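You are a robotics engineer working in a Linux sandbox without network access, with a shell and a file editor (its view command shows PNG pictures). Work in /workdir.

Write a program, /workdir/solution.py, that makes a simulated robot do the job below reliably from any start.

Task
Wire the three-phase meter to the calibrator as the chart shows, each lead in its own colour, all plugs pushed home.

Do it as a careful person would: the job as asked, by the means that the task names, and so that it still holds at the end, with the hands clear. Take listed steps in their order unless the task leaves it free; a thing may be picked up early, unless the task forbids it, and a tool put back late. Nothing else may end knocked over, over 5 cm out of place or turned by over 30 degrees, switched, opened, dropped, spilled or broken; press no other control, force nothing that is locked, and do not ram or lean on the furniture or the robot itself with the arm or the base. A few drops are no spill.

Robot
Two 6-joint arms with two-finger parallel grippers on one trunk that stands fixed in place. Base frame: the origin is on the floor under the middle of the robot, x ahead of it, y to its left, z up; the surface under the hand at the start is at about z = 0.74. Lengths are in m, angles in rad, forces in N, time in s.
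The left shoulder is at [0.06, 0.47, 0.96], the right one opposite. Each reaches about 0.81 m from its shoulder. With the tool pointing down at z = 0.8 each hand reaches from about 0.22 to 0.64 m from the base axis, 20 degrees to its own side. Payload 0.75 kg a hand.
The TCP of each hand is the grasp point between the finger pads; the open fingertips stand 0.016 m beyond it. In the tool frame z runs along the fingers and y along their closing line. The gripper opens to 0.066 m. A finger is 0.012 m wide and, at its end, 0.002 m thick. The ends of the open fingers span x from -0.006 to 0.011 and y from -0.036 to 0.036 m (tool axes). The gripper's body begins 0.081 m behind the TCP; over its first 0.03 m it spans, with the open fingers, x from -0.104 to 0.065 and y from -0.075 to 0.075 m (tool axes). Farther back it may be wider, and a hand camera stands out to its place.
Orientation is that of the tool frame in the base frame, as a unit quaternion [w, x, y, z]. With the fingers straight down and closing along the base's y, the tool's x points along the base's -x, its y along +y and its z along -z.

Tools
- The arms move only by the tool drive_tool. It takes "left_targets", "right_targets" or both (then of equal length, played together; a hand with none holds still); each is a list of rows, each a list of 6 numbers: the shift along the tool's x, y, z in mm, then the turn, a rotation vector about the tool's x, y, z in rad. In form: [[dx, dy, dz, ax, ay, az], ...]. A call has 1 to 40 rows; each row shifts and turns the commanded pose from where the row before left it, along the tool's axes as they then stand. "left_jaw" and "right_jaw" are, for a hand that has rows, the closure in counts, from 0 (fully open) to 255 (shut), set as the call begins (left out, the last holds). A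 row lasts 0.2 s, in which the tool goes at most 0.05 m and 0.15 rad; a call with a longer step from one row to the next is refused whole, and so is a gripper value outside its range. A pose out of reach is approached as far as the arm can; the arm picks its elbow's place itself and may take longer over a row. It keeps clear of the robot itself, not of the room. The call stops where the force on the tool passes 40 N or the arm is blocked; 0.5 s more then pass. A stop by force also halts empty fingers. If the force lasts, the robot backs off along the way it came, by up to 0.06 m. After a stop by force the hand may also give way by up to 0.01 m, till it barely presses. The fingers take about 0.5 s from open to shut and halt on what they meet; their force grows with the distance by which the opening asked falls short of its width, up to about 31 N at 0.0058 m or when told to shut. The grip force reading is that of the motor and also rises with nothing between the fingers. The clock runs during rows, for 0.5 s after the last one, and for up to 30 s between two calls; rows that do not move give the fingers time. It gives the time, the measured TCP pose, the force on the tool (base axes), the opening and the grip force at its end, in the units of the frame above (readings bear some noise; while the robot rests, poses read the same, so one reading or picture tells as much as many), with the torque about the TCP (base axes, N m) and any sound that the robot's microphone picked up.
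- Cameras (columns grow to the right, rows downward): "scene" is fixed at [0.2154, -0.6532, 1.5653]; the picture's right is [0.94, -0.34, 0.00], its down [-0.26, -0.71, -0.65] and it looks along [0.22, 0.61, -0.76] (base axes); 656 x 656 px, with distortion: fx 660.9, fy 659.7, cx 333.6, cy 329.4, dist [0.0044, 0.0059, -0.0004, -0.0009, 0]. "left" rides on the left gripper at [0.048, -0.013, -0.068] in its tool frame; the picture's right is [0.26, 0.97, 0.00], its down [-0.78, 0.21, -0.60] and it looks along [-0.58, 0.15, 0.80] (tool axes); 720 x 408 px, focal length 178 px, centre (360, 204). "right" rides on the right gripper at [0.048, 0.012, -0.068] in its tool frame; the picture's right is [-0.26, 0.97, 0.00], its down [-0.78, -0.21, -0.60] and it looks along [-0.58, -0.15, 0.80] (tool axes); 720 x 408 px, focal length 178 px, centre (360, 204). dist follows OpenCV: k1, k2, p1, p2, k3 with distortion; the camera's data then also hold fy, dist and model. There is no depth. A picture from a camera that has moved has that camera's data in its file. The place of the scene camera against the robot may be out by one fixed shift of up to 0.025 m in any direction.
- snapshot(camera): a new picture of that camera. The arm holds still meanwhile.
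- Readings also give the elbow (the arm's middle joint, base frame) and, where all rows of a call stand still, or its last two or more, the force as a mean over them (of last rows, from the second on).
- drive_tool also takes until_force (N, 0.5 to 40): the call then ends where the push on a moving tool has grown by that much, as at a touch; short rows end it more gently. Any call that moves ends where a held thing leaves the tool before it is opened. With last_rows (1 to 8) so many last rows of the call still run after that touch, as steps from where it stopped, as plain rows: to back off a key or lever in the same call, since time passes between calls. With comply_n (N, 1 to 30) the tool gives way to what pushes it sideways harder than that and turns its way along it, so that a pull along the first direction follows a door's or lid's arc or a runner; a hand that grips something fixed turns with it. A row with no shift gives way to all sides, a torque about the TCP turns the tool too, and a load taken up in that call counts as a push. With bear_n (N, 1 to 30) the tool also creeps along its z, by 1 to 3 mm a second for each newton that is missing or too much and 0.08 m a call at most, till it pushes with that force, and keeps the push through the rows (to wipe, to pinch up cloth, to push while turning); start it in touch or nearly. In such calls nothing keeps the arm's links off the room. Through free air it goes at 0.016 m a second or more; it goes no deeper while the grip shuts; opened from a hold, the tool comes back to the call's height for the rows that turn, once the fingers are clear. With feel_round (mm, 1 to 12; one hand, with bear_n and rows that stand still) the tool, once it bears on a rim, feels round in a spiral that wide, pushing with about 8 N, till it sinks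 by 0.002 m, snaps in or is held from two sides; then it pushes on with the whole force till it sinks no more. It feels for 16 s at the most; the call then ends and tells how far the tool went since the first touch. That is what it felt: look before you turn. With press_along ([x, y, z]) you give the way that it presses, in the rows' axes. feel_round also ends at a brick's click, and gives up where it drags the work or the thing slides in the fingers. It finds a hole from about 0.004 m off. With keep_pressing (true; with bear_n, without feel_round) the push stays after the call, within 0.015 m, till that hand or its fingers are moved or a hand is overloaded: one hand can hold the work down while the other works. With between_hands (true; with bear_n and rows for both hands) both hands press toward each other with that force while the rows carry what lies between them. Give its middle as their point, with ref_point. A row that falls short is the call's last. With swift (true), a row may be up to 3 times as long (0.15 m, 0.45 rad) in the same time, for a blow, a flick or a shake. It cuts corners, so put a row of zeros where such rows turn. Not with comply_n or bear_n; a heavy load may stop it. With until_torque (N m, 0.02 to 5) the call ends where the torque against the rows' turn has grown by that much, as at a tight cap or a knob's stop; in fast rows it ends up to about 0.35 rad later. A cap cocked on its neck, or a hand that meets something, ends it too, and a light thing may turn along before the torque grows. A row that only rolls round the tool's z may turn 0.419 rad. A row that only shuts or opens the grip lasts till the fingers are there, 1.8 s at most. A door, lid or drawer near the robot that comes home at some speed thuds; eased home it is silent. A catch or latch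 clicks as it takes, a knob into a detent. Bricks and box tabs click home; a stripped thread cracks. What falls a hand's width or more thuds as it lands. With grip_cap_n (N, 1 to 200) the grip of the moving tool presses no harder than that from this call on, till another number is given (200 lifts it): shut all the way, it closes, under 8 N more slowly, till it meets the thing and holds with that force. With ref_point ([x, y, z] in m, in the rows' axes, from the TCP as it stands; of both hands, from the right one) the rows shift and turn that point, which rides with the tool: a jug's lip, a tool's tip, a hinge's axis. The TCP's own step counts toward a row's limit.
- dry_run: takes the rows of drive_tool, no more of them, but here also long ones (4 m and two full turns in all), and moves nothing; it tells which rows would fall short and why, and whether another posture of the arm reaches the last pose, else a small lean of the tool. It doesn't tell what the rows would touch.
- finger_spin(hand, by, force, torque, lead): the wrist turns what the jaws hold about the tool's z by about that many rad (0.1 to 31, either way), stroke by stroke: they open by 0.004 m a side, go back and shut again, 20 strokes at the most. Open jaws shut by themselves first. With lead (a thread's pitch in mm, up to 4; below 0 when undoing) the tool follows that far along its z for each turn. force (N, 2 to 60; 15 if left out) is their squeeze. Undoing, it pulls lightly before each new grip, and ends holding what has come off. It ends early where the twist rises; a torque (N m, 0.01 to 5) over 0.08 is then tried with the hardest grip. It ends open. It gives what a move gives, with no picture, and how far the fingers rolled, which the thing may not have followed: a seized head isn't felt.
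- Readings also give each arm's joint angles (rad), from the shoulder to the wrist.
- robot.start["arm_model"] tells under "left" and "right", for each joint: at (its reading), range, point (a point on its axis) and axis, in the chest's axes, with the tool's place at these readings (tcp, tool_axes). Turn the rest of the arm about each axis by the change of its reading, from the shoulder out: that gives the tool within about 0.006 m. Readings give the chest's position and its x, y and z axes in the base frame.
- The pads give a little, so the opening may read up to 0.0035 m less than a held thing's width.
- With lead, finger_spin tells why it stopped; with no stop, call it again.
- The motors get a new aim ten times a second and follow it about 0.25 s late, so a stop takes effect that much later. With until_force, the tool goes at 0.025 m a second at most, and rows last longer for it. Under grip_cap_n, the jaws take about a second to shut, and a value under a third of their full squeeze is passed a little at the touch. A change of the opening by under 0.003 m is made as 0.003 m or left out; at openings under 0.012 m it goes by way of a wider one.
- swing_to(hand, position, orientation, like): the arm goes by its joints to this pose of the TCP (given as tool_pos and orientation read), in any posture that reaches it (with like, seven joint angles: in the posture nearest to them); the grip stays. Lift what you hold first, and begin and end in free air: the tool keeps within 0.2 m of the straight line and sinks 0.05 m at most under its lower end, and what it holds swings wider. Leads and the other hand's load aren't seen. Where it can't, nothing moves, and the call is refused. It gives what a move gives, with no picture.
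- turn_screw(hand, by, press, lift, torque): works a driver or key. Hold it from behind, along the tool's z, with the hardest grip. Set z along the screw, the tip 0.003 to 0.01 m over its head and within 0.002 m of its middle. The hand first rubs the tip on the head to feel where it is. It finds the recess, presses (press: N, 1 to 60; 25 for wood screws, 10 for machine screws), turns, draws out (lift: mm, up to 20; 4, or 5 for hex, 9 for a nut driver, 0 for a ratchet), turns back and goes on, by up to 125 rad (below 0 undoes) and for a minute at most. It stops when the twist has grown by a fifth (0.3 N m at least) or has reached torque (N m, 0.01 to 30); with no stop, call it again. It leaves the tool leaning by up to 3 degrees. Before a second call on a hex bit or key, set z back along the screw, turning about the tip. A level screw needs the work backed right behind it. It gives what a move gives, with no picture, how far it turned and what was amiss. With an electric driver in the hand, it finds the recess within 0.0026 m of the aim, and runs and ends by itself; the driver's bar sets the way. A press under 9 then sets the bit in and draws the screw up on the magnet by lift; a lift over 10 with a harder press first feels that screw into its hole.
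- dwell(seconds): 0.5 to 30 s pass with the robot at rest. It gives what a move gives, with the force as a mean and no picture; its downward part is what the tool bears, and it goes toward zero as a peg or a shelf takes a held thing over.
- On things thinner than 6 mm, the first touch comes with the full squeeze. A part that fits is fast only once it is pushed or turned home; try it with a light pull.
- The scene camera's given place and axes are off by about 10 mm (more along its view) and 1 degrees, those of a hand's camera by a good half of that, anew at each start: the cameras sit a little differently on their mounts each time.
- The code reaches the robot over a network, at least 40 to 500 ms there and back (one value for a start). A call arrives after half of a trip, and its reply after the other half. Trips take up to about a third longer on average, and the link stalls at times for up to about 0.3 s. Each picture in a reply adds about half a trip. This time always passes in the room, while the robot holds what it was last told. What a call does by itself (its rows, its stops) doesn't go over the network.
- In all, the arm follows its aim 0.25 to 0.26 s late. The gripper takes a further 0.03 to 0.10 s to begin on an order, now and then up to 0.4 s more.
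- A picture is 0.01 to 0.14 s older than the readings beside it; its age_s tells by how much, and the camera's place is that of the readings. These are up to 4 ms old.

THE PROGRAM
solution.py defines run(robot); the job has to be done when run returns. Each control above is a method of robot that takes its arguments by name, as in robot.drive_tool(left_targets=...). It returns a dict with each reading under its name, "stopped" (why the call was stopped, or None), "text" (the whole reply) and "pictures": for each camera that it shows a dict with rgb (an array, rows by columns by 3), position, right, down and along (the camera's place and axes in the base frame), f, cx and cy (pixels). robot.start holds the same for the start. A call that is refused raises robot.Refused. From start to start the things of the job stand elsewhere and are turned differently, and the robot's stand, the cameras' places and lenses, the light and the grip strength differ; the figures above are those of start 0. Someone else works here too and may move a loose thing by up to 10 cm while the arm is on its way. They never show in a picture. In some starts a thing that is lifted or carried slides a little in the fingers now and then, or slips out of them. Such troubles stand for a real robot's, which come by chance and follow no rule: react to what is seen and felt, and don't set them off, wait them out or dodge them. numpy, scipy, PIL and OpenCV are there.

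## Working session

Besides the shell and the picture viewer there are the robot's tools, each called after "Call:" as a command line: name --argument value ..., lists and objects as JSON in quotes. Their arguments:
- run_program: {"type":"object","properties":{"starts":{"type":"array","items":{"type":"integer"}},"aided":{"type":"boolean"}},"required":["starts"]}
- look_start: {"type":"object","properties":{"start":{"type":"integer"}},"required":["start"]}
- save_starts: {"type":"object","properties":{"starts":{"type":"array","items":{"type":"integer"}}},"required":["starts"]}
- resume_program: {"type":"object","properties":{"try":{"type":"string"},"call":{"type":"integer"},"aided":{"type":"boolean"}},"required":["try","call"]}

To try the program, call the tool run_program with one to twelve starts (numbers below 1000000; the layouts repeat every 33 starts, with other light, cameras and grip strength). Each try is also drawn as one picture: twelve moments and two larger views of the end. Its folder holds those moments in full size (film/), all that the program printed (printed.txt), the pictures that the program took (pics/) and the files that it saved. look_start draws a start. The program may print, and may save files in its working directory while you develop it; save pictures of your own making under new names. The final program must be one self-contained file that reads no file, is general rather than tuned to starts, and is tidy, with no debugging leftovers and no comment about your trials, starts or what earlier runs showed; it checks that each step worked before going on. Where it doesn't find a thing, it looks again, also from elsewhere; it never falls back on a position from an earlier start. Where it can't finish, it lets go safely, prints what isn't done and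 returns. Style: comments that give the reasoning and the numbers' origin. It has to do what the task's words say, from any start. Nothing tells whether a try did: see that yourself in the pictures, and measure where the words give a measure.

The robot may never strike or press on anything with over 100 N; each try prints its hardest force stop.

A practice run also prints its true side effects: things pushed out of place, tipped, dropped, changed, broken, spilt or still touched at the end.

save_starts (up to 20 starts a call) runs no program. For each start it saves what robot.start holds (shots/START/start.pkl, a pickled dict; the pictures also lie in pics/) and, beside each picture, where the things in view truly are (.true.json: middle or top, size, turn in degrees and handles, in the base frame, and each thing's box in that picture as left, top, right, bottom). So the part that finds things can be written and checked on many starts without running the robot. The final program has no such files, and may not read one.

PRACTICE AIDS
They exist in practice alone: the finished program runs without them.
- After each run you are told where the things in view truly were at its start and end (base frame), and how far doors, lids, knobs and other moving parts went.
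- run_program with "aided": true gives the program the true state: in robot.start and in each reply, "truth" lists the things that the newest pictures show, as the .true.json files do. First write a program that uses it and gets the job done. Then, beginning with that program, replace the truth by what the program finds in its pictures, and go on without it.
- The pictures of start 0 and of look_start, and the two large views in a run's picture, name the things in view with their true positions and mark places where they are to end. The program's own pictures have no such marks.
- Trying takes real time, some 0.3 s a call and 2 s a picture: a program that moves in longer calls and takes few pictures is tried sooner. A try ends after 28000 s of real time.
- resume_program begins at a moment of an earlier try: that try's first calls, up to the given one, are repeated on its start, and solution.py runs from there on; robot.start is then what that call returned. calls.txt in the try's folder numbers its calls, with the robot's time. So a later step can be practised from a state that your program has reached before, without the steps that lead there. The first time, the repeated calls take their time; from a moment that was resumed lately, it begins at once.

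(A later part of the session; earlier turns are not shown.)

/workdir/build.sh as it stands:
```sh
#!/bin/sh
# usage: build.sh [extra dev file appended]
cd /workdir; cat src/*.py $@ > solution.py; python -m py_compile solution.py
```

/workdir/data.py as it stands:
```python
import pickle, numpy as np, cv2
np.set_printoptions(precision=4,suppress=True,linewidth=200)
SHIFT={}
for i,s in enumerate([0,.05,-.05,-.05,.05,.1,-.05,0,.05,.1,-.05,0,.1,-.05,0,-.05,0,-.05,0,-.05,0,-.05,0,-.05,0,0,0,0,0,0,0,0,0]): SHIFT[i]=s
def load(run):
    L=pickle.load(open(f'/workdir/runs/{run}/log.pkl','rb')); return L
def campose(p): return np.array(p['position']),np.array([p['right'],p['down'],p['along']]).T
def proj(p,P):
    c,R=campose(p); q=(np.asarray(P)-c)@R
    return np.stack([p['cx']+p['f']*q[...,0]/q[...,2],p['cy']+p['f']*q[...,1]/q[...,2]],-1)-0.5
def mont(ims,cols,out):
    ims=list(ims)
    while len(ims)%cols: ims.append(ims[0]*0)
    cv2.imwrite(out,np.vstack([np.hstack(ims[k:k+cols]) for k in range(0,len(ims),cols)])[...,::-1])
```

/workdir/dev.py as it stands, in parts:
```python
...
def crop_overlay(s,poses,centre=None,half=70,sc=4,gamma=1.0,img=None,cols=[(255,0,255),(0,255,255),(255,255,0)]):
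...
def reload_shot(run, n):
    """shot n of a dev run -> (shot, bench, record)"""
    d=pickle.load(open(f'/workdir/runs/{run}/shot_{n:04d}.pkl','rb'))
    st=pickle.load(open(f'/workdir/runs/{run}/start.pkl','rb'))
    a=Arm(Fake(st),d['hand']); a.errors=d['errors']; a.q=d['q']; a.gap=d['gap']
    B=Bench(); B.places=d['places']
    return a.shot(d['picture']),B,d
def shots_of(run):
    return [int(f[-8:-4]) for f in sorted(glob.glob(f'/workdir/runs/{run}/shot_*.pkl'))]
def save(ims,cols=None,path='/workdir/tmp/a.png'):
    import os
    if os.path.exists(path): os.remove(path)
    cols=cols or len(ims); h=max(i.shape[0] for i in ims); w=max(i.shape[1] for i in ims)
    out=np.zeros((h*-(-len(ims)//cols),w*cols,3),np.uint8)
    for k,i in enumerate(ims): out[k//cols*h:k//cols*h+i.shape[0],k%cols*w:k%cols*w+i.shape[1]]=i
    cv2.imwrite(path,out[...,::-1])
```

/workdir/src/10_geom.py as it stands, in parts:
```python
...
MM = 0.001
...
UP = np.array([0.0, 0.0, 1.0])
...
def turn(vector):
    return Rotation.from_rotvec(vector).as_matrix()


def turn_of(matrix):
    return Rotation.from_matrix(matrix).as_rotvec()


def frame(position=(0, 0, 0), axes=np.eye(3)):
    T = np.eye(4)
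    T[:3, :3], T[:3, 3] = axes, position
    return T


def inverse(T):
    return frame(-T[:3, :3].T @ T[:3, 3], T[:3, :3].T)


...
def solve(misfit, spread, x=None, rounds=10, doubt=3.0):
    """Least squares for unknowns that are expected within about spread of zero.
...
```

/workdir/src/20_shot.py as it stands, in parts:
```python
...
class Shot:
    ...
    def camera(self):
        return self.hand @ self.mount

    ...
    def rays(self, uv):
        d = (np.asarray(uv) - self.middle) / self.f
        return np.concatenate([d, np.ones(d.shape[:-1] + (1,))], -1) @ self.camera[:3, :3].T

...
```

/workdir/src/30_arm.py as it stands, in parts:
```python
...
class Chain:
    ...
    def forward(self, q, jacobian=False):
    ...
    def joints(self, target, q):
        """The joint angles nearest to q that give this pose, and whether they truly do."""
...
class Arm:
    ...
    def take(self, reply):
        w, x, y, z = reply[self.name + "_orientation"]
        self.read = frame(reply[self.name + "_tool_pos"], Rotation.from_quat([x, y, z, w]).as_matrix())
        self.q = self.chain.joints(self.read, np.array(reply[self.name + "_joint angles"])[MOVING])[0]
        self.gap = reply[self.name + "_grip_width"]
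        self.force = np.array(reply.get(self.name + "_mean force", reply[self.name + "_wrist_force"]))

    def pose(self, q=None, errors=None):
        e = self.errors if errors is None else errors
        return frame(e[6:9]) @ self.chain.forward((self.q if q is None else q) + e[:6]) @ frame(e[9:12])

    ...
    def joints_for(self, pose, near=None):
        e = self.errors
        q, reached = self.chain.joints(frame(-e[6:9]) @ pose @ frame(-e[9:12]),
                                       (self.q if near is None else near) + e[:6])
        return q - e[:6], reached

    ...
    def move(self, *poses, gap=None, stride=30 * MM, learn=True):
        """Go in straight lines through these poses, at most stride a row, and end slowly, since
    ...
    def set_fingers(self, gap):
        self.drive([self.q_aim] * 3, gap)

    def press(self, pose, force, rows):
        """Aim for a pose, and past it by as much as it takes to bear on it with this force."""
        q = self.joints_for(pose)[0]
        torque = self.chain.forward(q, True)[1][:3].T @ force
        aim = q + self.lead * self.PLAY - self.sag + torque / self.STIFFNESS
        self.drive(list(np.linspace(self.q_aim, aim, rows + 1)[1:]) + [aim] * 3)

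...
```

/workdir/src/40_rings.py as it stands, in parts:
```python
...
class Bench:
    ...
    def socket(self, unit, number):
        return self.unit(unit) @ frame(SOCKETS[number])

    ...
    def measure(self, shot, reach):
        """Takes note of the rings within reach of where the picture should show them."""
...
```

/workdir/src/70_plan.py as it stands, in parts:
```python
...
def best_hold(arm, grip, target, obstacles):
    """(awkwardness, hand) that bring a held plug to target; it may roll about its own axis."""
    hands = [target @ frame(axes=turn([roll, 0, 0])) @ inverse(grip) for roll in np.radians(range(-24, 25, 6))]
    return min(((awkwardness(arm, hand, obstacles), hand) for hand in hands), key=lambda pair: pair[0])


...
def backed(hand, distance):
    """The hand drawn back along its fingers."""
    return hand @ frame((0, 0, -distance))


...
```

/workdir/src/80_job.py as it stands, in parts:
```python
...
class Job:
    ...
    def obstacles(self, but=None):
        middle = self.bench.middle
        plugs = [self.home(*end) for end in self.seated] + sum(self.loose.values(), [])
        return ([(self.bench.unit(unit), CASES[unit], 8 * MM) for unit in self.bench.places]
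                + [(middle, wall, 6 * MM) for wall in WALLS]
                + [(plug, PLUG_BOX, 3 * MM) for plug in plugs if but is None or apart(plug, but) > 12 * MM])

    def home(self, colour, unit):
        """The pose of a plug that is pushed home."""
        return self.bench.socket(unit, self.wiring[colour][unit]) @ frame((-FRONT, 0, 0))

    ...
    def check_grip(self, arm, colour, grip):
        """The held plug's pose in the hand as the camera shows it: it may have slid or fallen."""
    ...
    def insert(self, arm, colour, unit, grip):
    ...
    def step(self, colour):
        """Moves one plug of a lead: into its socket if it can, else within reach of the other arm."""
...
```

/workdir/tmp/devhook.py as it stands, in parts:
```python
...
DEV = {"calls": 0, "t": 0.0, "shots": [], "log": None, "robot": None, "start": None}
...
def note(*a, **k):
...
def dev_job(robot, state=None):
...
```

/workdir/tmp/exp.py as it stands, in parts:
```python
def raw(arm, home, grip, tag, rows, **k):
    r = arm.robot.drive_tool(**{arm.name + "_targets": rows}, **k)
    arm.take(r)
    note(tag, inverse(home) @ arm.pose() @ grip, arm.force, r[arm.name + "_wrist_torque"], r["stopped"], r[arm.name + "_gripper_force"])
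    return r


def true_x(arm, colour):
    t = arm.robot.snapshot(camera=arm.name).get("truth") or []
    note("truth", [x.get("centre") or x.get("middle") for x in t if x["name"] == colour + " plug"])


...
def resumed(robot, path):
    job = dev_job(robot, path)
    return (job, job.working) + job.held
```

```bash
cd /workdir && cat runs/017_start0/note.txt | cut -c1-300
```

```text
149 262s own 10 <-4.5 -0.6 -1.1 | -0.0 1.1 0.3> [-13.55   6.67  -0.19] [10.    0.03  0.  ] dq [-29.47   6.44 -28.7  -15.86  -8.59 -10.37] tau [-1.84 -2.43 -4.88 -0.94 -2.6  -0.  ] off <-20.5 7.2 0.3 | 0.3 -1.8 -0.7>
150 264s own 14 <-4.2 -0.5 -1.2 | 0.0 1.0 0.2> [-12.07   2.82   2.51] [10.45  4.25 -0.99] dq [-41.33  12.25 -22.99 -15.94  -2.23  -9.9 ] tau [-3.02 -0.31 -2.8  -1.01 -1.7  -0.  ] off <-20.0 15.6 5.8 | -0.7 -1.1 -1.2>
151 266s own 17 <-3.7 -0.6 -1.3 | 0.0 1.0 -0.0> [-15.8    4.01  -0.68] [15.38  4.62  0.72] dq [-51.83   2.12 -30.58 -20.73  -5.57  -4.44] tau [-3.81 -2.69 -4.97 -1.44 -2.44 -0.  ] off <-29.9 17.7 0.2 | -0.2 -2.1 -2.1>
152 268s own 20 <-3.6 -0.6 -1.4 | 0.0 1.2 0.1> [-17.19   3.82  -0.48] [19.58  6.19 -0.76] dq [-63.64   3.53 -27.53 -28.91 -11.2   -1.54] tau [-4.39 -2.72 -5.2  -1.61 -2.57 -0.  ] off <-34.0 23.9 2.7 | -0.6 -2.4 -2.5>
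153 268s truth [[0.507, 0.115, 0.785], [0.419, 0.021, 0.754]]
154 270s own 22 <-2.8 -0.3 -1.6 | 0.0 1.1 0.1> [-17.78   2.78  -0.52] [24.39  7.58 -2.04] dq [-76.28   4.26 -29.62 -30.43 -10.71  -2.07] tau [-5.05 -2.7  -5.12 -1.76 -2.47 -0.  ] off <-38.6 29.8 3.9 | -0.9 -2.5 -3.1>
155 272s own 24 <-2.0 -0.5 -1.9 | -0.0 1.1 0.3> [-21.77   2.51   0.8 ] [30.61  7.94 -3.36] dq [-89.55   1.64 -30.52 -34.53 -16.45  -4.89] tau [-6.58 -2.4  -5.61 -2.19 -2.83 -0.  ] off <-45.1 35.1 3.7 | -0.8 -3.0 -3.6>
156 273s own 26 <-1.6 -0.5 -1.9 | -0.0 1.2 0.4> [-24.45   4.11   1.42] [34.84  8.03 -3.36] dq [-97.64  -2.94 -32.55 -40.03 -22.35  -3.72] tau [-6.82 -2.55 -6.43 -2.32 -3.38 -0.  ] off <-51.2 37.7 1.6 | -0.6 -3.7 -3.9>
157 273s truth [[0.508, 0.115, 0.785], [0.419, 0.021, 0.754]]
158 275s own 28 <-1.4 -0.3 -1.6 | -0.1 1.2 0.4> [-28.22   3.58  -1.65] [38.39  9.72 -2.74] dq [-108.37   -5.    -38.06  -45.18  -21.12   -1.84] tau [-8.38 -4.67 -8.19 -2.9  -3.85 -0.  ] off <-57.4 42.3 0.3 | -0.8 -4.2 -4.5>
159 277s own 30 <-1.1 -0.2 -1.7 | -0.1 1.2 0.4> [-26.27   1.53   1.59] [40.17 10.9  -5.19] dq [-114.61    2.03  -33.57  -46.56  -20.67   -1.13] tau [-8.6  -2.38 -6.24 -2.74 -3.17 -0.  ] off <-55.7 47.2 5.4 | -1.4 -3.7 -4.7>
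160 277s truth [[0.509, 0.115, 0.785], [0.419, 0.021, 0.754]]
161 279s own 32 <-0.6 -0.5 -1.8 | -0.3 1.2 0.4> [-29.26   2.37  -1.27] [45.9  10.03 -4.4 ] dq [-123.29   -6.04  -42.94  -52.03  -24.05    0.84] tau [-9.28 -4.45 -8.06 -3.1  -3.77 -0.  ] off <-65.0 49.0 -0.2 | -1.0 -4.8 -5.2>
162 280s TEXT ['stopped in row 5 (left hand): the arm was blocked; the commanded pose is now the measured one']
162 280s the left arm was stopped: stopped in row 5 (left hand): the arm was blocked; the commanded pose is now the measured one
163 280s truth [[0.509, 0.115, 0.785], [0.419, 0.021, 0.754]]
```

```bash
cd /workdir && cat >> tmp/exp.py <<'E'


def push_comply(job, arm, colour, unit, grip, hand, home):
    along = (arm.pose()[:3, :3].T @ home[:3, 0]).tolist()
    for n in (14, 18, 22, 26, 30):
        raw(arm, home, grip, "comply %d" % n, [[0] * 6] * 25, bear_n=n, press_along=along, comply_n=3)
        true_x(arm, colour)


def push_feel(job, arm, colour, unit, grip, hand, home):
    along = (arm.pose()[:3, :3].T @ home[:3, 0]).tolist()
    for n in (20, 24, 28):
        raw(arm, home, grip, "feel %d" % n, [[0] * 6] * 5, bear_n=n, press_along=along, feel_round=1)
        true_x(arm, colour)
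E
cat > tmp/run2.py <<'E'


def run(robot):
    try:
        which = [push_comply, push_feel][os.path.exists("/workdir/runs/018_start0/note.txt") and os.path.getsize("/workdir/runs/018_start0/note.txt") > 0]
        which(*resumed(robot, "/workdir/runs/016_start0/state_0148.pkl"))
    except Exception:
        note(traceback.format_exc())
E
./build.sh tmp/devhook.py tmp/exp.py tmp/run2.py
```

```text
(no output)
```

Call:
resume_program --try "016_start0" --call 148 --aided true

```text
start 0: the program ran to its end; ended at 289 s after 10 calls; force stops 0; side effects: cal red lead a is still touched; picture: runs/018_start0/film.png
truly, at the start (base frame, m): red lead middle [0.433, 0.241, 0.751]; red plug middle [0.559, 0.255, 0.754], turned -90.0 degrees; red plug middle [0.559, 0.227, 0.754], turned -90.0 degrees; yellow lead middle [0.434, -0.325, 0.751]; yellow plug middle [0.56, -0.311, 0.754], turned -90.0 degrees; yellow plug middle [0.56, -0.339, 0.754], turned -90.0 degrees; blue lead middle [0.433, 0.297, 0.751]; blue plug middle [0.559, 0.311, 0.754], turned -90.0 degrees; blue plug middle [0.559, 0.283, 0.754], turned -90.0 degrees; black lead middle [0.434, -0.437, 0.751]; black plug middle [0.56, -0.423, 0.754], turned -90.0 degrees; black plug middle [0.56, -0.451, 0.754], turned -90.0 degrees; green lead middle [0.433, 0.185, 0.751]; green plug middle [0.559, 0.199, 0.754], turned -90.0 degrees; green plug middle [0.559, 0.171, 0.754], turned -90.0 degrees; white lead middle [0.434, -0.381, 0.751]
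truly, at the end (base frame, m): red lead middle [0.367, 0.13, 0.759]; red plug middle [0.514, 0.116, 0.784], turned -92.0 degrees; red plug middle [0.419, 0.021, 0.754], turned -129.0 degrees; yellow lead middle [0.434, -0.325, 0.751]; yellow plug middle [0.56, -0.311, 0.754], turned -90.0 degrees; yellow plug middle [0.56, -0.339, 0.754], turned -90.0 degrees; blue lead middle [0.434, 0.297, 0.751]; blue plug middle [0.56, 0.311, 0.754], turned -90.0 degrees; blue plug middle [0.56, 0.283, 0.754], turned -90.0 degrees; black lead middle [0.434, -0.437, 0.751]; black plug middle [0.56, -0.423, 0.754], turned -90.0 degrees; black plug middle [0.56, -0.451, 0.754], turned -90.0 degrees; green lead middle [0.344, -0.002, 0.755]; green plug middle [0.507, -0.013, 0.783], turned -91.0 degrees; green plug middle [0.392, -0.034, 0.756], turned -76.0 degrees; white lead middle [0.434, -0.381, 0.751]
```

Call:
resume_program --try "016_start0" --call 148 --aided true

```text
start 0: the program ran to its end; ended at 288 s after 6 calls; force stops 0; side effects: cal red lead a is still touched; picture: runs/019_start0/film.png
truly, at the start (base frame, m): red lead middle [0.433, 0.241, 0.751]; red plug middle [0.559, 0.255, 0.754], turned -90.0 degrees; red plug middle [0.559, 0.227, 0.754], turned -90.0 degrees; yellow lead middle [0.434, -0.325, 0.751]; yellow plug middle [0.56, -0.311, 0.754], turned -90.0 degrees; yellow plug middle [0.56, -0.339, 0.754], turned -90.0 degrees; blue lead middle [0.433, 0.297, 0.751]; blue plug middle [0.559, 0.311, 0.754], turned -90.0 degrees; blue plug middle [0.559, 0.283, 0.754], turned -90.0 degrees; black lead middle [0.434, -0.437, 0.751]; black plug middle [0.56, -0.423, 0.754], turned -90.0 degrees; black plug middle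 [0.56, -0.451, 0.754], turned -90.0 degrees; green lead middle [0.433, 0.185, 0.751]; green plug middle [0.559, 0.199, 0.754], turned -90.0 degrees; green plug middle [0.559, 0.171, 0.754], turned -90.0 degrees; white lead middle [0.434, -0.381, 0.751]
truly, at the end (base frame, m): red lead middle [0.367, 0.128, 0.759]; red plug middle [0.513, 0.115, 0.784], turned -91.0 degrees; red plug middle [0.419, 0.021, 0.754], turned -128.0 degrees; yellow lead middle [0.434, -0.325, 0.751]; yellow plug middle [0.56, -0.311, 0.754], turned -90.0 degrees; yellow plug middle [0.56, -0.339, 0.754], turned -90.0 degrees; blue lead middle [0.434, 0.297, 0.751]; blue plug middle [0.56, 0.311, 0.754], turned -90.0 degrees; blue plug middle [0.56, 0.283, 0.754], turned -90.0 degrees; black lead middle [0.434, -0.437, 0.751]; black plug middle [0.56, -0.423, 0.754], turned -90.0 degrees; black plug middle [0.56, -0.451, 0.754], turned -90.0 degrees; green lead middle [0.343, -0.002, 0.755]; green plug middle [0.507, -0.013, 0.783], turned -91.0 degrees; green plug middle [0.392, -0.033, 0.756], turned -76.0 degrees; white lead middle [0.434, -0.381, 0.751]
```

```bash
cd /workdir && cat runs/018_start0/note.txt runs/019_start0/note.txt | cut -c1-300
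```

```text
149 266s comply 14 <-2.6 -0.4 -1.4 | 0.8 2.5 -1.3> [-15.68   7.19   3.82] [0.04, -0.04, 0.15] None 31.4
150 266s truth [[0.508, 0.115, 0.785], [0.419, 0.021, 0.754]]
151 272s comply 18 <-1.7 -0.1 -1.7 | 0.8 3.2 -2.1> [-21.67   7.63   2.46] [0.07, 0.02, 0.21] None 30.8
152 272s truth [[0.508, 0.115, 0.785], [0.419, 0.021, 0.754]]
153 278s comply 22 <-1.6 0.1 -2.1 | 1.0 4.3 -3.0> [-25.97   7.18   2.69] [0.11, 0.17, 0.19] None 30.7
154 278s truth [[0.509, 0.116, 0.785], [0.419, 0.021, 0.754]]
155 284s comply 26 <-0.9 0.2 -2.2 | 1.0 5.2 -3.8> [-30.13   7.05   2.63] [0.18, 0.21, 0.25] None 31.1
156 284s truth [[0.509, 0.116, 0.785], [0.419, 0.021, 0.754]]
157 289s TEXT ['heard: snap']
157 289s comply 30 <5.2 0.4 -3.5 | 1.1 6.1 -4.7> [-34.64   7.8    1.6 ] [0.08, 0.23, 0.31] None 30.8
158 289s truth [[0.514, 0.116, 0.784], [0.419, 0.021, 0.754]]
149 263s TEXT ['the left tool went since the first touch: [0.0066, -0.0005, -0.0002]', 'stopped in row 5 (left hand): it sank and bears again, or is held from two sides; the commanded pose is now the measured one']
149 263s feel 20 <-2.8 -0.6 -1.6 | 0.9 1.9 -0.4> [-11.83   7.     3.5 ] [0.01, -0.14, 0.03] stopped in row 5 (left hand): it sank and bears again, or is held from two sides; the commanded pose is now the measured one 31.4
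150 263s truth [[0.508, 0.115, 0.785], [0.419, 0.021, 0.754]]
151 271s TEXT ['the left tool went since the first touch: [0.0067, -0.0001, -0.0007]', 'heard: snap', 'stopped in row 5 (left hand): it sank and bears again, or is held from two sides; the commanded pose is now the measured one']
151 271s feel 24 <3.1 -0.1 -2.6 | 3.8 6.1 -1.2> [-12.23   6.61   3.56] [0.03, -0.14, 0.06] stopped in row 5 (left hand): it sank and bears again, or is held from two sides; the commanded pose is now the measured one 30.8
152 271s truth [[0.513, 0.115, 0.784], [0.419, 0.021, 0.754]]
153 288s TEXT ['the left tool went since the first touch: [0.0014, -0.0001, -0.0004]']
153 288s feel 28 <3.4 -0.2 -3.5 | 5.0 9.6 -1.9> [-12.43   5.64   0.9 ] [0.25, 0.14, 0.25] None 30.7
154 288s truth [[0.513, 0.115, 0.784], [0.419, 0.021, 0.754]]
```

```bash
cd /workdir
grep -c snap runs/015_start*/note.txt
cat >> tmp/exp.py <<'E'


def push_mix(job, arm, colour, unit, grip, hand, home):
    for n, k in ((24, dict(feel_round=1)), (22, dict(comply_n=3)), (26, dict(comply_n=3)), (30, dict(comply_n=3))):
        along = (arm.pose()[:3, :3].T @ home[:3, 0]).tolist()
        r = raw(arm, home, grip, "%s %d" % (list(k)[0], n), [[0] * 6] * 25, bear_n=n, press_along=along, **k)
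        note("tau", -arm.chain.forward(arm.q, True)[1][:3].T @ arm.force)
        true_x(arm, colour)
        if "snap" in r["text"]:
            break
E
cat > tmp/run2.py <<'E'


def run(robot):
    job = dev_job(robot, "/workdir/runs/015_start0/state_0083.pkl")
    DEV["push"] = push_mix
    try:
        job.step("green")
    except Exception:
        note(traceback.format_exc())
E
./build.sh tmp/devhook.py tmp/exp.py tmp/run2.py
```

```text
runs/015_start0/note.txt:0
runs/015_start1/note.txt:0
runs/015_start3/note.txt:2
runs/015_start5/note.txt:0
```

Call:
resume_program --try "015_start0" --call 83 --aided true

```text
start 0: the program ran to its end; ended at 184 s after 23 calls; force stops 0; side effects: cal green lead a is still touched; picture: runs/020_start0/film.png
truly, at the start (base frame, m): red lead middle [0.433, 0.241, 0.751]; red plug middle [0.559, 0.255, 0.754], turned -90.0 degrees; red plug middle [0.559, 0.227, 0.754], turned -90.0 degrees; yellow lead middle [0.434, -0.325, 0.751]; yellow plug middle [0.56, -0.311, 0.754], turned -90.0 degrees; yellow plug middle [0.56, -0.339, 0.754], turned -90.0 degrees; blue lead middle [0.433, 0.297, 0.751]; blue plug middle [0.559, 0.311, 0.754], turned -90.0 degrees; blue plug middle [0.559, 0.283, 0.754], turned -90.0 degrees; black lead middle [0.434, -0.437, 0.751]; black plug middle [0.56, -0.423, 0.754], turned -90.0 degrees; black plug middle [0.56, -0.451, 0.754], turned -90.0 degrees; green lead middle [0.433, 0.185, 0.751]; green plug middle [0.559, 0.199, 0.754], turned -90.0 degrees; green plug middle [0.559, 0.171, 0.754], turned -90.0 degrees; white lead middle [0.434, -0.381, 0.751]
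truly, at the end (base frame, m): red lead middle [0.433, 0.241, 0.751]; red plug middle [0.559, 0.255, 0.754], turned -90.0 degrees; red plug middle [0.559, 0.227, 0.754], turned -90.0 degrees; yellow lead middle [0.434, -0.325, 0.751]; yellow plug middle [0.56, -0.311, 0.754], turned -90.0 degrees; yellow plug middle [0.56, -0.339, 0.754], turned -90.0 degrees; blue lead middle [0.433, 0.297, 0.751]; blue plug middle [0.559, 0.311, 0.754], turned -90.0 degrees; blue plug middle [0.559, 0.283, 0.754], turned -90.0 degrees; black lead middle [0.434, -0.437, 0.751]; black plug middle [0.56, -0.423, 0.754], turned -90.0 degrees; black plug middle [0.56, -0.451, 0.754], turned -90.0 degrees; green lead middle [0.346, -0.001, 0.756]; green plug middle [0.513, -0.014, 0.784], turned -89.0 degrees; green plug middle [0.389, -0.034, 0.756], turned -78.0 degrees; white lead middle [0.434, -0.381, 0.751]
```

```bash
cd /workdir && sed -n '/enter/,$p' runs/020_start0/note.txt | cut -c1-260
```

```text
104 180s enter <-10.5 -0.8 -1.3 | -18.0 0.3 -0.3> [-6.42  4.79  0.31] tilt/roll [-19.68 -18.64] 5.593
104 180s checkpoint
105 184s TEXT ['the left tool went since the first touch: [0.0125, -0.0013, -0.0013]', 'heard: snap', 'stopped in row 18 (left hand): it sank and bears again, or is held from two sides; the commanded pose is now the measured one']
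105 184s feel_round 24 <2.2 -1.8 -3.3 | -16.5 3.5 -0.8> [-15.5   10.95   3.48] [0.03, -0.06, 0.03] stopped in row 18 (left hand): it sank and bears again, or is held from two sides; the commanded pose is now the measured one 31.2
105 184s tau [-2.51 -0.72 -3.7  -0.61 -3.1  -0.  ]
106 184s truth [[0.513, -0.014, 0.784]]
```

```bash
cd /workdir && cat >> tmp/exp.py <<'E'


def after_feel(job, arm, colour, unit, grip, hand, home):
    along = (arm.pose()[:3, :3].T @ home[:3, 0]).tolist()
    r = raw(arm, home, grip, "feel", [[0] * 6] * 5, bear_n=27, press_along=along, feel_round=1)
    note([k for k in r if not k.startswith(("left", "right"))], r.get("heard"), r.get("sound"))
    at_stop, q_stop = arm.read, arm.q
    raw(arm, home, grip, "still", [[0] * 6] * 3)
    raw(arm, home, grip, "still", [[0] * 6] * 5)
    arm.aim, arm.q_aim = at_stop, q_stop
    arm.set_fingers(21 * MM)
    note("opened", inverse(home) @ arm.pose() @ grip, arm.force, "read vs stop", inverse(at_stop) @ arm.read, (arm.q - q_stop) * 1000, arm.sag * 1000)
    for d in (15, 30, 45):
        arm.move(backed(hand, d * MM), stride=6 * MM, learn=False)
        note("back", inverse(backed(hand, d * MM)) @ arm.pose(), arm.force)
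    true_x(arm, colour)
    T = arm.read
    x, y, z, w = Rotation.from_matrix(T[:3, :3]).as_quat()
    r = arm.robot.swing_to(hand=arm.name, position=T[:3, 3].tolist(), orientation=[w, x, y, z], like=np.insert(arm.q, 2, 0).tolist())
    arm.take(r)
    note("swung", inverse(T) @ arm.read, r["stopped"])
    arm.aim, arm.q_aim = T, arm.chain.joints(T, arm.q)[0]
    for d in (55, 70, 55, 45):
        arm.move(backed(hand, d * MM), stride=6 * MM, learn=False)
        note("back", inverse(backed(hand, d * MM)) @ arm.pose(), arm.force)
E
cat > tmp/run2.py <<'E'


def run(robot):
    try:
        after_feel(*resumed(robot, "/workdir/runs/016_start0/state_0148.pkl"))
    except Exception:
        note(traceback.format_exc())
E
./build.sh tmp/devhook.py tmp/exp.py tmp/run2.py
```

```text
(no output)
```

Call:
resume_program --try "016_start0" --call 148 --aided true

```text
start 0: the program ran to its end; ended at 278 s after 13 calls; force stops 0; side effects: none; picture: runs/021_start0/film.png
truly, at the start (base frame, m): red lead middle [0.433, 0.241, 0.751]; red plug middle [0.559, 0.255, 0.754], turned -90.0 degrees; red plug middle [0.559, 0.227, 0.754], turned -90.0 degrees; yellow lead middle [0.434, -0.325, 0.751]; yellow plug middle [0.56, -0.311, 0.754], turned -90.0 degrees; yellow plug middle [0.56, -0.339, 0.754], turned -90.0 degrees; blue lead middle [0.433, 0.297, 0.751]; blue plug middle [0.559, 0.311, 0.754], turned -90.0 degrees; blue plug middle [0.559, 0.283, 0.754], turned -90.0 degrees; black lead middle [0.434, -0.437, 0.751]; black plug middle [0.56, -0.423, 0.754], turned -90.0 degrees; black plug middle [0.56, -0.451, 0.754], turned -90.0 degrees; green lead middle [0.433, 0.185, 0.751]; green plug middle [0.559, 0.199, 0.754],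 turned -90.0 degrees; green plug middle [0.559, 0.171, 0.754], turned -90.0 degrees; white lead middle [0.434, -0.381, 0.751]
truly, at the end (base frame, m): red lead middle [0.365, 0.128, 0.759]; red plug middle [0.509, 0.115, 0.784], turned -90.0 degrees; red plug middle [0.419, 0.021, 0.754], turned -131.0 degrees; yellow lead middle [0.434, -0.325, 0.751]; yellow plug middle [0.56, -0.311, 0.754], turned -90.0 degrees; yellow plug middle [0.56, -0.339, 0.754], turned -90.0 degrees; blue lead middle [0.433, 0.297, 0.751]; blue plug middle [0.559, 0.311, 0.754], turned -90.0 degrees; blue plug middle [0.559, 0.283, 0.754], turned -90.0 degrees; black lead middle [0.434, -0.437, 0.751]; black plug middle [0.56, -0.423, 0.754], turned -90.0 degrees; black plug middle [0.56, -0.451, 0.754], turned -90.0 degrees; green lead middle [0.343, -0.002, 0.755]; green plug middle [0.507, -0.013, 0.783], turned -90.0 degrees; green plug middle [0.391, -0.033, 0.756], turned -77.0 degrees; white lead middle [0.434, -0.381, 0.751]
```

```bash
cd /workdir && cat runs/021_start0/note.txt | cut -c1-300
```

```text
149 264s TEXT ['the left tool went since the first touch: [0.0087, -0.0004, -0.0004]', 'stopped in row 5 (left hand): it sank and bears again, or is held from two sides; the commanded pose is now the measured one']
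149 264s feel <-0.9 -0.5 -1.9 | 1.4 2.6 -0.7> [-13.13   7.59   3.82] [-0.01, -0.07, -0.06] stopped in row 5 (left hand): it sank and bears again, or is held from two sides; the commanded pose is now the measured one 31.4
149 264s ['stopped', 'text', 'time_s', 'the left tool went since the first touch', 'chest position', 'chest axes', 'stops so far', 'stopped in row 5 (left hand)', 'truth', 'pictures'] None None
150 265s still <-1.0 -0.5 -1.8 | 1.4 2.6 -0.7> [-0.42  0.52  0.27] [0.02, -0.03, -0.02] None 31.2
151 266s still <-1.0 -0.4 -1.8 | 1.4 2.6 -0.7> [-0.62  0.56  0.43] [-0.02, -0.06, -0.03] None 30.9
152 268s opened <-1.2 -0.1 -1.9 | 1.5 2.7 -0.7> [-0.96  0.98  0.1 ] read vs stop <0.3 0.3 -0.1 | -0.1 0.1 0.0> [ 0.03  0.21 -0.84  0.54  3.39 -0.76] [ 1.96 -1.48  9.84 -8.43 -9.98 12.86]
153 269s back <1.2 -0.4 1.2 | -0.1 0.4 0.1> [ 3.3 -2.5 -1.6]
154 270s back <0.2 0.4 1.5 | -0.2 0.3 -0.1> [ 3.1 -2.7 -2.4]
155 272s back <0.4 -0.3 1.9 | -0.3 0.1 0.1> [ 3.9 -3.5 -0.9]
156 272s truth [[0.509, 0.115, 0.784], [0.419, 0.021, 0.754]]
157 273s swung <3.6 1.7 4.7 | -0.5 0.7 0.1> None
158 274s back <8.1 4.6 12.6 | -1.3 1.9 0.4> [ 3.6 -3.8 -1.9]
159 276s back <7.9 4.0 12.8 | -1.3 1.9 0.7> [ 2.  -2.8 -0.3]
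160 277s back <8.0 1.9 7.6 | -0.8 1.7 0.9> [-1.1  1.6 -0.1]
161 278s back <8.5 3.4 11.3 | -1.1 1.8 0.6> [-3.6  1.9  0.9]
```

```bash
cd /workdir && cat >> tmp/exp.py <<'E'


KJ = np.array([75., 190, 190, 60, 160, 160])


def resync(arm, way):
    step = (arm.pose()[:3, :3].T @ way * 5).tolist() + [0, 0, 0]
    r = arm.robot.drive_tool(**{arm.name + "_targets": [step] * 8}, until_force=1.0)
    arm.take(r)
    arm.aim, arm.q_aim = arm.read, arm.q
    arm.lead[:] = 0
    return bool(r["stopped"])


def rows_to(arm, aims):
    poses = [arm.aim] + [arm.chain.forward(q) for q in aims]
    steps = [inverse(a) @ b for a, b in zip(poses, poses[1:])]
    arm.aim, arm.q_aim = poses[-1], aims[-1]
    return [np.r_[T[:3, 3] / MM, turn_of(T[:3, :3])].tolist() for T in steps]


def m_feel(n, mm=1):
    def go(arm, home, grip, hand):
        along = (arm.pose()[:3, :3].T @ home[:3, 0]).tolist()
        return raw(arm, home, grip, "feel %d %d" % (n, mm), [[0] * 6] * 25, bear_n=n, press_along=along, feel_round=mm)
    return go


def m_comply(n, c=3):
    def go(arm, home, grip, hand):
        along = (arm.pose()[:3, :3].T @ home[:3, 0]).tolist()
        return raw(arm, home, grip, "comply %d %d" % (n, c), [[0] * 6] * 25, bear_n=n, press_along=along, comply_n=c)
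    return go


def m_ff(n, wiggle=0.0, share=1.0):
    """bear_n does the part along the pin; the rows add the sideways and turning parts of the joints' deflection"""
    def go(arm, home, grip, hand):
        way = home[:3, 0]
        q = arm.joints_for(hand)[0]
        J = arm.chain.forward(q, True)[1]
        base = arm.chain.forward(q - arm.sag)
        full = arm.chain.forward(q - arm.sag + J[:3].T @ (way * (n + 3)) / KJ * share)
        d, w = full[:3, 3] - base[:3, 3], turn_of(full[:3, :3] @ base[:3, :3].T)
        note("ff", d * 1000, np.degrees(w))
        d = d - way * (d @ way)
        poses = [arm.aim]
        for k in range(1, 31):
            t = min(k / 8, 1)
            a = wiggle * (k > 8) * (k < 29) * (np.cos(k * np.pi / 2) * home[:3, 1] + np.sin(k * np.pi / 2) * home[:3, 2])
            poses.append(frame(arm.aim[:3, 3] + t * d + a, turn(t * w) @ arm.aim[:3, :3]))
        steps = [inverse(a) @ b for a, b in zip(poses, poses[1:])]
        rows = [np.r_[T[:3, 3] / MM, turn_of(T[:3, :3])].tolist() for T in steps]
        along = (arm.aim[:3, :3].T @ way).tolist()
        return raw(arm, home, grip, "ff %d %.0f" % (n, wiggle * 1000), rows, bear_n=n, press_along=along)
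    return go


def trials(methods, job, arm, colour, unit, grip, hand, home):
    way = home[:3, 0]
    for method in methods:
        r = method(arm, home, grip, hand)
        note("==>", "SNAP" if "snap" in r["text"] else "no", "tau1 %.1f" % (arm.chain.forward(arm.q, True)[1][:3, 0] @ arm.force))
        true_x(arm, colour)
        if r["stopped"]:
            arm.aim, arm.q_aim = arm.read, arm.q
        else:
            resync(arm, way)
        for k in range(3):
            try:
                arm.press(frame(-25 * MM * way) @ hand, -4 * k * way, 8)
            except Trouble as t:
                note(t)
            if (hand - arm.pose())[:3, 3] @ way > 15 * MM:
                break
        else:
            note("stuck", arm.force)
            return
        arm.move(frame(-50 * MM * way) @ hand, learn=False)
        grip = job.check_grip(arm, colour, grip)
        hand = best_hold(arm, grip, home, job.obstacles())[1]
        for distance in (42, 36, 30, 25, 20):
            arm.move(frame(-distance * MM * way) @ hand, stride=5 * MM)
        arm.press(frame(-9 * MM * way) @ hand, 3 * way, 5)
        note("enter", inverse(home) @ arm.pose() @ grip, arm.force)
E
cat > tmp/run2.py <<'E'


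def run(robot):
    try:
        trials([m_comply(22), m_comply(26), m_comply(30), m_ff(22), m_ff(26), m_ff(22, 3 * MM), m_feel(24), m_feel(30), m_feel(24, 3)],
               *resumed(robot, "/workdir/runs/020_start0/state_0104.pkl"))
    except Exception:
        note(traceback.format_exc())
E
./build.sh tmp/devhook.py tmp/exp.py tmp/run2.py
```

```text
(no output)
```

Call:
resume_program --try "020_start0" --call 104 --aided true

```text
start 0: the program ran to its end; ended at 268 s after 52 calls; force stops 3, the hardest at 42 N; side effects: cal green lead a is still touched; cal green lead is still touched; picture: runs/022_start0/film.png
truly, at the start (base frame, m): red lead middle [0.433, 0.241, 0.751]; red plug middle [0.559, 0.255, 0.754], turned -90.0 degrees; red plug middle [0.559, 0.227, 0.754], turned -90.0 degrees; yellow lead middle [0.434, -0.325, 0.751]; yellow plug middle [0.56, -0.311, 0.754], turned -90.0 degrees; yellow plug middle [0.56, -0.339, 0.754], turned -90.0 degrees; blue lead middle [0.433, 0.297, 0.751]; blue plug middle [0.559, 0.311, 0.754], turned -90.0 degrees; blue plug middle [0.559, 0.283, 0.754], turned -90.0 degrees; black lead middle [0.434, -0.437, 0.751]; black plug middle [0.56, -0.423, 0.754], turned -90.0 degrees; black plug middle [0.56, -0.451, 0.754], turned -90.0 degrees; green lead middle [0.433, 0.185, 0.751]; green plug middle [0.559, 0.199, 0.754], turned -90.0 degrees; green plug middle [0.559, 0.171, 0.754], turned -90.0 degrees; white lead middle [0.434, -0.381, 0.751]
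truly, at the end (base frame, m): red lead middle [0.434, 0.241, 0.751]; red plug middle [0.559, 0.255, 0.754], turned -90.0 degrees; red plug middle [0.559, 0.227, 0.754], turned -90.0 degrees; yellow lead middle [0.434, -0.325, 0.751]; yellow plug middle [0.56, -0.311, 0.754], turned -90.0 degrees; yellow plug middle [0.56, -0.339, 0.754], turned -90.0 degrees; blue lead middle [0.433, 0.297, 0.751]; blue plug middle [0.559, 0.311, 0.754], turned -90.0 degrees; blue plug middle [0.56, 0.283, 0.754], turned -90.0 degrees; black lead middle [0.434, -0.437, 0.751]; black plug middle [0.56, -0.423, 0.754], turned -90.0 degrees; black plug middle [0.56, -0.451, 0.754], turned -90.0 degrees; green lead middle [0.359, 0.035, 0.785]; green plug middle [0.451, -0.011, 0.775], turned -90.0 degrees; green plug middle [0.397, -0.064, 0.754], turned -121.0 degrees; white lead middle [0.434, -0.381, 0.751]
```

```bash
cd /workdir && grep -v "TEXT\|in hand" runs/022_start0/note.txt | cut -c1-170
```

```text
105 185s comply 22 3 <2.9 -2.2 -3.9 | -15.9 5.6 -3.1> [-21.07  11.2    4.38] [0.13, 0.2, 0.3] None 31.4
105 185s ==> SNAP tau1 5.0
106 185s truth [[0.513, -0.013, 0.784], [0.39, -0.034, 0.756]]
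116 198s enter <-10.6 -0.6 -1.5 | -18.2 0.3 -0.1> [-6.37  4.84 -0.19]
117 202s comply 26 3 <3.2 -3.2 -4.8 | -15.9 4.7 -2.3> [-19.33  13.27   4.17] [-0.01, -0.05, 0.05] stopped in row 14 (left hand): the force on the tool passed its limit at
117 202s ==> SNAP tau1 3.3
118 202s truth [[0.513, -0.014, 0.784], [0.392, -0.037, 0.756]]
127 215s enter <-11.6 -1.6 -0.7 | -23.9 0.5 0.3> [-5.9   3.55 -0.57]
128 218s comply 30 3 <-2.2 -4.3 -4.9 | -22.2 5.8 -1.5> [-21.03  14.17   3.74] [0.06, -0.27, 0.39] stopped in row 13 (left hand): the force on the tool passed its limit at
128 218s ==> no tau1 3.7
129 218s truth [[0.508, -0.015, 0.784], [0.394, -0.039, 0.756]]
138 231s enter <-11.2 -2.3 -0.8 | -24.0 0.6 -0.3> [-6.72  3.33 -0.78]
138 231s ff [83.83 76.18 19.14] [-0.39 -4.36  9.  ]
139 237s ff 22 0 <7.9 36.1 16.7 | -24.5 -1.4 3.8> [-27.22   5.34   5.97] [0.14, -0.49, 1.05] None 31
139 237s ==> no tau1 9.5
140 237s truth [[0.51, 0.023, 0.801], [0.399, -0.057, 0.755]]
151 260s enter <-15.4 -3.4 0.1 | 0.1 0.3 -0.4> [-10.23   8.67   4.07]
151 260s ff [89.64 84.64 20.41] [-0.14 -2.87  9.69]
152 264s ff 26 0 <8.0 43.6 15.4 | -0.4 -0.6 4.4> [-19.81   1.84   3.4 ] [0.02, 0.01, 0.05] stopped in row 15 (left hand): the force on the tool passed its limit at 40 N (
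152 264s ==> no tau1 7.8
153 264s truth [[0.512, 0.03, 0.796], [0.399, -0.062, 0.757]]
156 268s Traceback (most recent call last):
  File "solution.py", line 1553, in run
    trials([m_comply(22), m_comply(26), m_comply(30), m_ff(22), m_ff(26), m_ff(22, 3 * MM), m_feel(24), m_feel(30), m_feel(24, 3)],
    ~~~~~~^^^^^^^^^^^^^^^^^^^^^^^^^^^^^^^^^^^^^^^^^^^^^^^^^^^^^^^^^^^^^^^^^^^^^^^^^^^^^^^^^^^^^^^^^^^^^^^^^^^^^^^^^^^^^^^^^^^^^^^^^
           *resumed(robot, "/workdir/runs/020_start0/state_0104.pkl"))
           ^^^^^^^^^^^^^^^^^^^^^^^^^^^^^^^^^^^^^^^^^^^^^^^^^^^^^^^^^^^
  File "solution.py", line 1546, in trials
    arm.move(frame(-distance * MM * way) @ hand, stride=5 * MM)
    ~~~~~~~~^^^^^^^^^^^^^^^^^^^^^^^^^^^^^^^^^^^^^^^^^^^^^^^^^^^
  File "solution.py", line 391, in move
    raise Trouble(f"the {self.name} arm can't reach {pose[:3, 3].round(3)}")
<run_path>.Trouble: the left arm can't reach [ 0.45 -0.01  0.79]
```

```bash
cd /workdir && cat >> tmp/exp.py <<'E'


def m_own(bias=0.0, wiggle=0.0, twist=0.0, tmax=8.6):
    def go(arm, home, grip, hand):
        way, side = home[:3, 0], -arm.side * home[:3, 1]
        hand = frame(-3 * MM * way) @ hand
        q = arm.joints_for(hand)[0]
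        J = arm.chain.forward(q, True)[1]
        fix, trace = np.zeros(3), []
        for n in (12, 16, 19, 22, 24, 26, 28, 30, 32, 34, 36):
            lateral = max(bias * n, (abs(J[:3, 0] @ way) * n - tmax) / abs(J[:3, 0] @ side), 2.5)
            want = n * way + lateral * side
            if np.linalg.norm(want) > 38:
                break
            aim = q - arm.sag + J[:3].T @ (want + fix) / KJ
            aims = list(np.linspace(arm.q_aim, aim, 5 if n == 12 else 3)[1:])
            for k in range(8 if wiggle or twist else 0):
                c, s = np.cos(k * np.pi / 2), np.sin(k * np.pi / 2)
                aims.append(aim + J[:3].T @ (wiggle * s * UP) / KJ + np.linalg.solve(J, np.r_[0, 0, 0, twist * (c * UP + s * side)]))
            r = arm.robot.drive_tool(**{arm.name + "_targets": rows_to(arm, aims + [aim] * 3)})
            arm.take(r)
            trace.append("%.0f/%.0f/%.0f@%.1f" % (*-arm.force, (inverse(home) @ arm.pose() @ grip)[0, 3] * 1000))
            if r["stopped"] or "snap" in r["text"]:
                break
            fix += 0.4 * (want + arm.force)
        note("own", bias, wiggle, twist, *trace, "fix", fix, inverse(home) @ arm.pose() @ grip, r["stopped"])
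        return r
    return go
E
sed -i 's/^            resync(arm, way)/            pass/' tmp/exp.py
cat > tmp/run2.py <<'E'


def run(robot):
    try:
        trials([m_own(), m_own(wiggle=6), m_own(twist=0.04), m_own(bias=0.5), m_own(), m_own(twist=0.08)],
               *resumed(robot, "/workdir/runs/016_start0/state_0148.pkl"))
    except Exception:
        note(traceback.format_exc()[-200:])
E
./build.sh tmp/devhook.py tmp/exp.py tmp/run2.py
```

```text
(no output)
```

Call:
resume_program --try "016_start0" --call 148 --aided true

```text
start 0: the program ran to its end; ended at 447 s after 111 calls; force stops 0; side effects: cal red lead a is still touched; picture: runs/023_start0/film.png
truly, at the start (base frame, m): red lead middle [0.433, 0.241, 0.751]; red plug middle [0.559, 0.255, 0.754], turned -90.0 degrees; red plug middle [0.559, 0.227, 0.754], turned -90.0 degrees; yellow lead middle [0.434, -0.325, 0.751]; yellow plug middle [0.56, -0.311, 0.754], turned -90.0 degrees; yellow plug middle [0.56, -0.339, 0.754], turned -90.0 degrees; blue lead middle [0.433, 0.297, 0.751]; blue plug middle [0.559, 0.311, 0.754], turned -90.0 degrees; blue plug middle [0.559, 0.283, 0.754], turned -90.0 degrees; black lead middle [0.434, -0.437, 0.751]; black plug middle [0.56, -0.423, 0.754], turned -90.0 degrees; black plug middle [0.56, -0.451, 0.754], turned -90.0 degrees; green lead middle [0.433, 0.185, 0.751]; green plug middle [0.559, 0.199, 0.754], turned -90.0 degrees; green plug middle [0.559, 0.171, 0.754], turned -90.0 degrees; white lead middle [0.434, -0.381, 0.751]
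truly, at the end (base frame, m): red lead middle [0.353, 0.123, 0.759]; red plug middle [0.491, 0.115, 0.786], turned -88.0 degrees; red plug middle [0.423, 0.023, 0.754], turned -126.0 degrees; yellow lead middle [0.434, -0.325, 0.751]; yellow plug middle [0.56, -0.311, 0.754], turned -90.0 degrees; yellow plug middle [0.56, -0.339, 0.754], turned -90.0 degrees; blue lead middle [0.434, 0.297, 0.751]; blue plug middle [0.56, 0.311, 0.754], turned -90.0 degrees; black lead middle [0.434, -0.437, 0.751]; black plug middle [0.56, -0.423, 0.754], turned -90.0 degrees; black plug middle [0.56, -0.451, 0.754], turned -90.0 degrees; green lead middle [0.346, -0.003, 0.755]; green plug middle [0.506, -0.012, 0.783], turned -88.0 degrees; green plug middle [0.396, -0.035, 0.755], turned -77.0 degrees; white lead middle [0.434, -0.381, 0.751]; white plug middle [0.56, -0.367, 0.754], turned -90.0 degrees
```

```bash
cd /workdir && grep -v "TEXT" runs/023_start0/note.txt | cut -c1-330
```

```text
159 278s own 0 0 0 12/-4/6@-7.0 12/0/6@-4.3 16/-0/4@-3.9 21/-0/2@-3.8 23/-1/2@-3.1 24/-2/2@-2.8 26/-1/1@-2.4 29/-3/1@-2.0 30/-5/2@-2.1 32/-6/2@-2.0 35/-9/2@-1.8 fix [  7.97  -5.93 -11.8 ] <-1.8 -0.3 -1.3 | -0.2 0.4 0.3> None
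159 278s ==> no tau1 8.4
160 278s truth [[0.508, 0.115, 0.785], [0.419, 0.021, 0.754]]
163 283s in hand red <0.5 0.1 -1.0 | -0.2 -1.8 0.2> 0.9882 0.0119
169 290s enter <-9.4 -0.1 -1.0 | 0.2 0.5 0.1> [-4.99  3.02 -0.85]
180 326s own 0 6 0 15/-4/5@-6.5 12/-0/3@-5.5 21/-4/-0@-4.7 19/0/-0@-4.4 26/-4/2@-4.2 22/2/0@-4.0 25/-0/3@-3.8 29/-4/3@-3.5 31/-5/3@-3.3 35/-9/2@-3.0 31/-6/-1@-2.1 fix [ 4.52 -4.35 -7.85] <-2.1 -0.7 -1.4 | 0.0 0.7 0.4> None
180 326s ==> no tau1 8.4
181 326s truth [[0.506, 0.115, 0.786], [0.42, 0.021, 0.754]]
184 331s in hand red <-0.7 0.1 -0.2 | -0.1 -0.3 -1.0> 1 0.0119
190 338s enter <-8.3 0.1 -1.2 | 0.2 0.3 0.2> [-5.37  3.24 -0.75]
194 351s own 0 0 0.04 7/1/8@-0.7 11/2/4@1.2 9/4/11@3.6 14/4/3@7.3 fix [ 7.72 -5.81 -9.1 ] <7.3 0.1 -2.6 | -0.5 -0.5 0.2> None
194 351s ==> SNAP tau1 6.6
195 351s truth [[0.515, 0.115, 0.785], [0.42, 0.022, 0.754]]
198 356s in hand red <-2.1 -0.2 0.2 | -0.1 -2.4 -0.1> 0.9884 0.0119
204 363s enter <-9.5 0.1 0.1 | -0.5 0.1 0.1> [-4.65  2.87 -0.34]
213 378s own 0.5 0 0 13/-6/5@-7.3 15/-7/4@-7.0 16/-7/3@-6.2 19/-9/3@-5.9 21/-9/2@-5.1 24/-10/3@-4.9 29/-15/2@-4.2 30/-15/2@-4.1 31/-16/1@-3.9 fix [ 4.68 -3.97 -9.39] <-3.9 -1.7 -0.3 | -0.3 0.6 0.4> None
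213 378s ==> no tau1 3.8
214 378s truth [[0.506, 0.114, 0.787], [0.421, 0.022, 0.754]]
217 382s in hand red <0.1 -0.1 -0.7 | -0.2 0.5 0.4> 1 0.0119
223 390s enter <-7.8 -0.5 -0.7 | -0.3 0.1 -0.0> [-5.29  3.27 -0.38]
234 408s own 0 0 0 15/-5/5@-6.2 15/-2/3@-5.2 19/-2/2@-4.8 21/-3/2@-3.8 24/-2/1@-3.7 24/-0/1@-3.5 24/1/0@-3.2 27/-1/1@-3.1 32/-6/5@-3.0 33/-6/1@-2.6 34/-8/2@-2.7 fix [ 4.52 -3.94 -9.02] <-2.7 -0.9 -1.3 | -0.2 0.4 0.2> None
234 408s ==> no tau1 8.6
235 408s truth [[0.507, 0.115, 0.787], [0.422, 0.022, 0.754]]
238 412s in hand red <0.0 0.1 0.0 | -0.3 -0.3 -0.1> 0.9888 0.0119
244 420s enter <-7.7 -0.2 -0.2 | 0.1 -0.3 0.0> [-4.21  2.74 -0.22]
247 430s own 0 0 0.08 6/3/2@1.3 9/3/3@3.3 9/4/8@8.0 fix [ 5.26 -4.07 -2.2 ] <8.0 0.6 -1.0 | -0.6 -0.4 -0.2> None
247 430s ==> SNAP tau1 5.2
248 430s truth [[0.516, 0.116, 0.786], [0.422, 0.022, 0.754]]
253 440s in hand red <-1.9 -0.1 -0.4 | 0.1 -1.3 0.2> 0.9892 0.0119
259 447s enter <-18.8 -0.8 -0.8 | 0.8 1.6 -0.0> [-18.93  11.12   7.8 ]
```

```bash
cd /workdir && cat > tmp/t.py <<'E'
import sys; sys.path.insert(0,'/workdir')
from dev import *
run='023_start0'; ims=[]
for n in shots_of(run):
    s,B,d=reload_shot(run,n)
    B.measure(s,6*MM)
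    if s in B.rings:
        u,num,uv=B.rings[s]
        out=[]
        for a,b,p in zip(u,num,uv):
            P=B.socket(a,b)[:3,3]; r=s.rays(p); eye=s.camera[:3,3]; X=eye+r*(P[2]-eye[2])/r[2]
            out.append('%d%d:%.1f,%.1f'%(a,b,*((X-P)*1000)[:2]))
        print(n,*out)
    ims.append(crop_overlay(s,[],centre=B.socket(0,0),half=60,sc=3,gamma=0.7))
save(ims,3)
E
python tmp/t.py; ls runs/023_start0/film | tail -3
```

```text
163 10:-0.1,1.0 00:1.2,0.0
184 10:1.1,0.7 00:2.7,-0.0
198 10:1.6,0.2 00:3.1,0.3
238 00:3.5,-0.1
253 00:-5.4,1.4
09_420s.png
10_442s.png
11_447s.png
```

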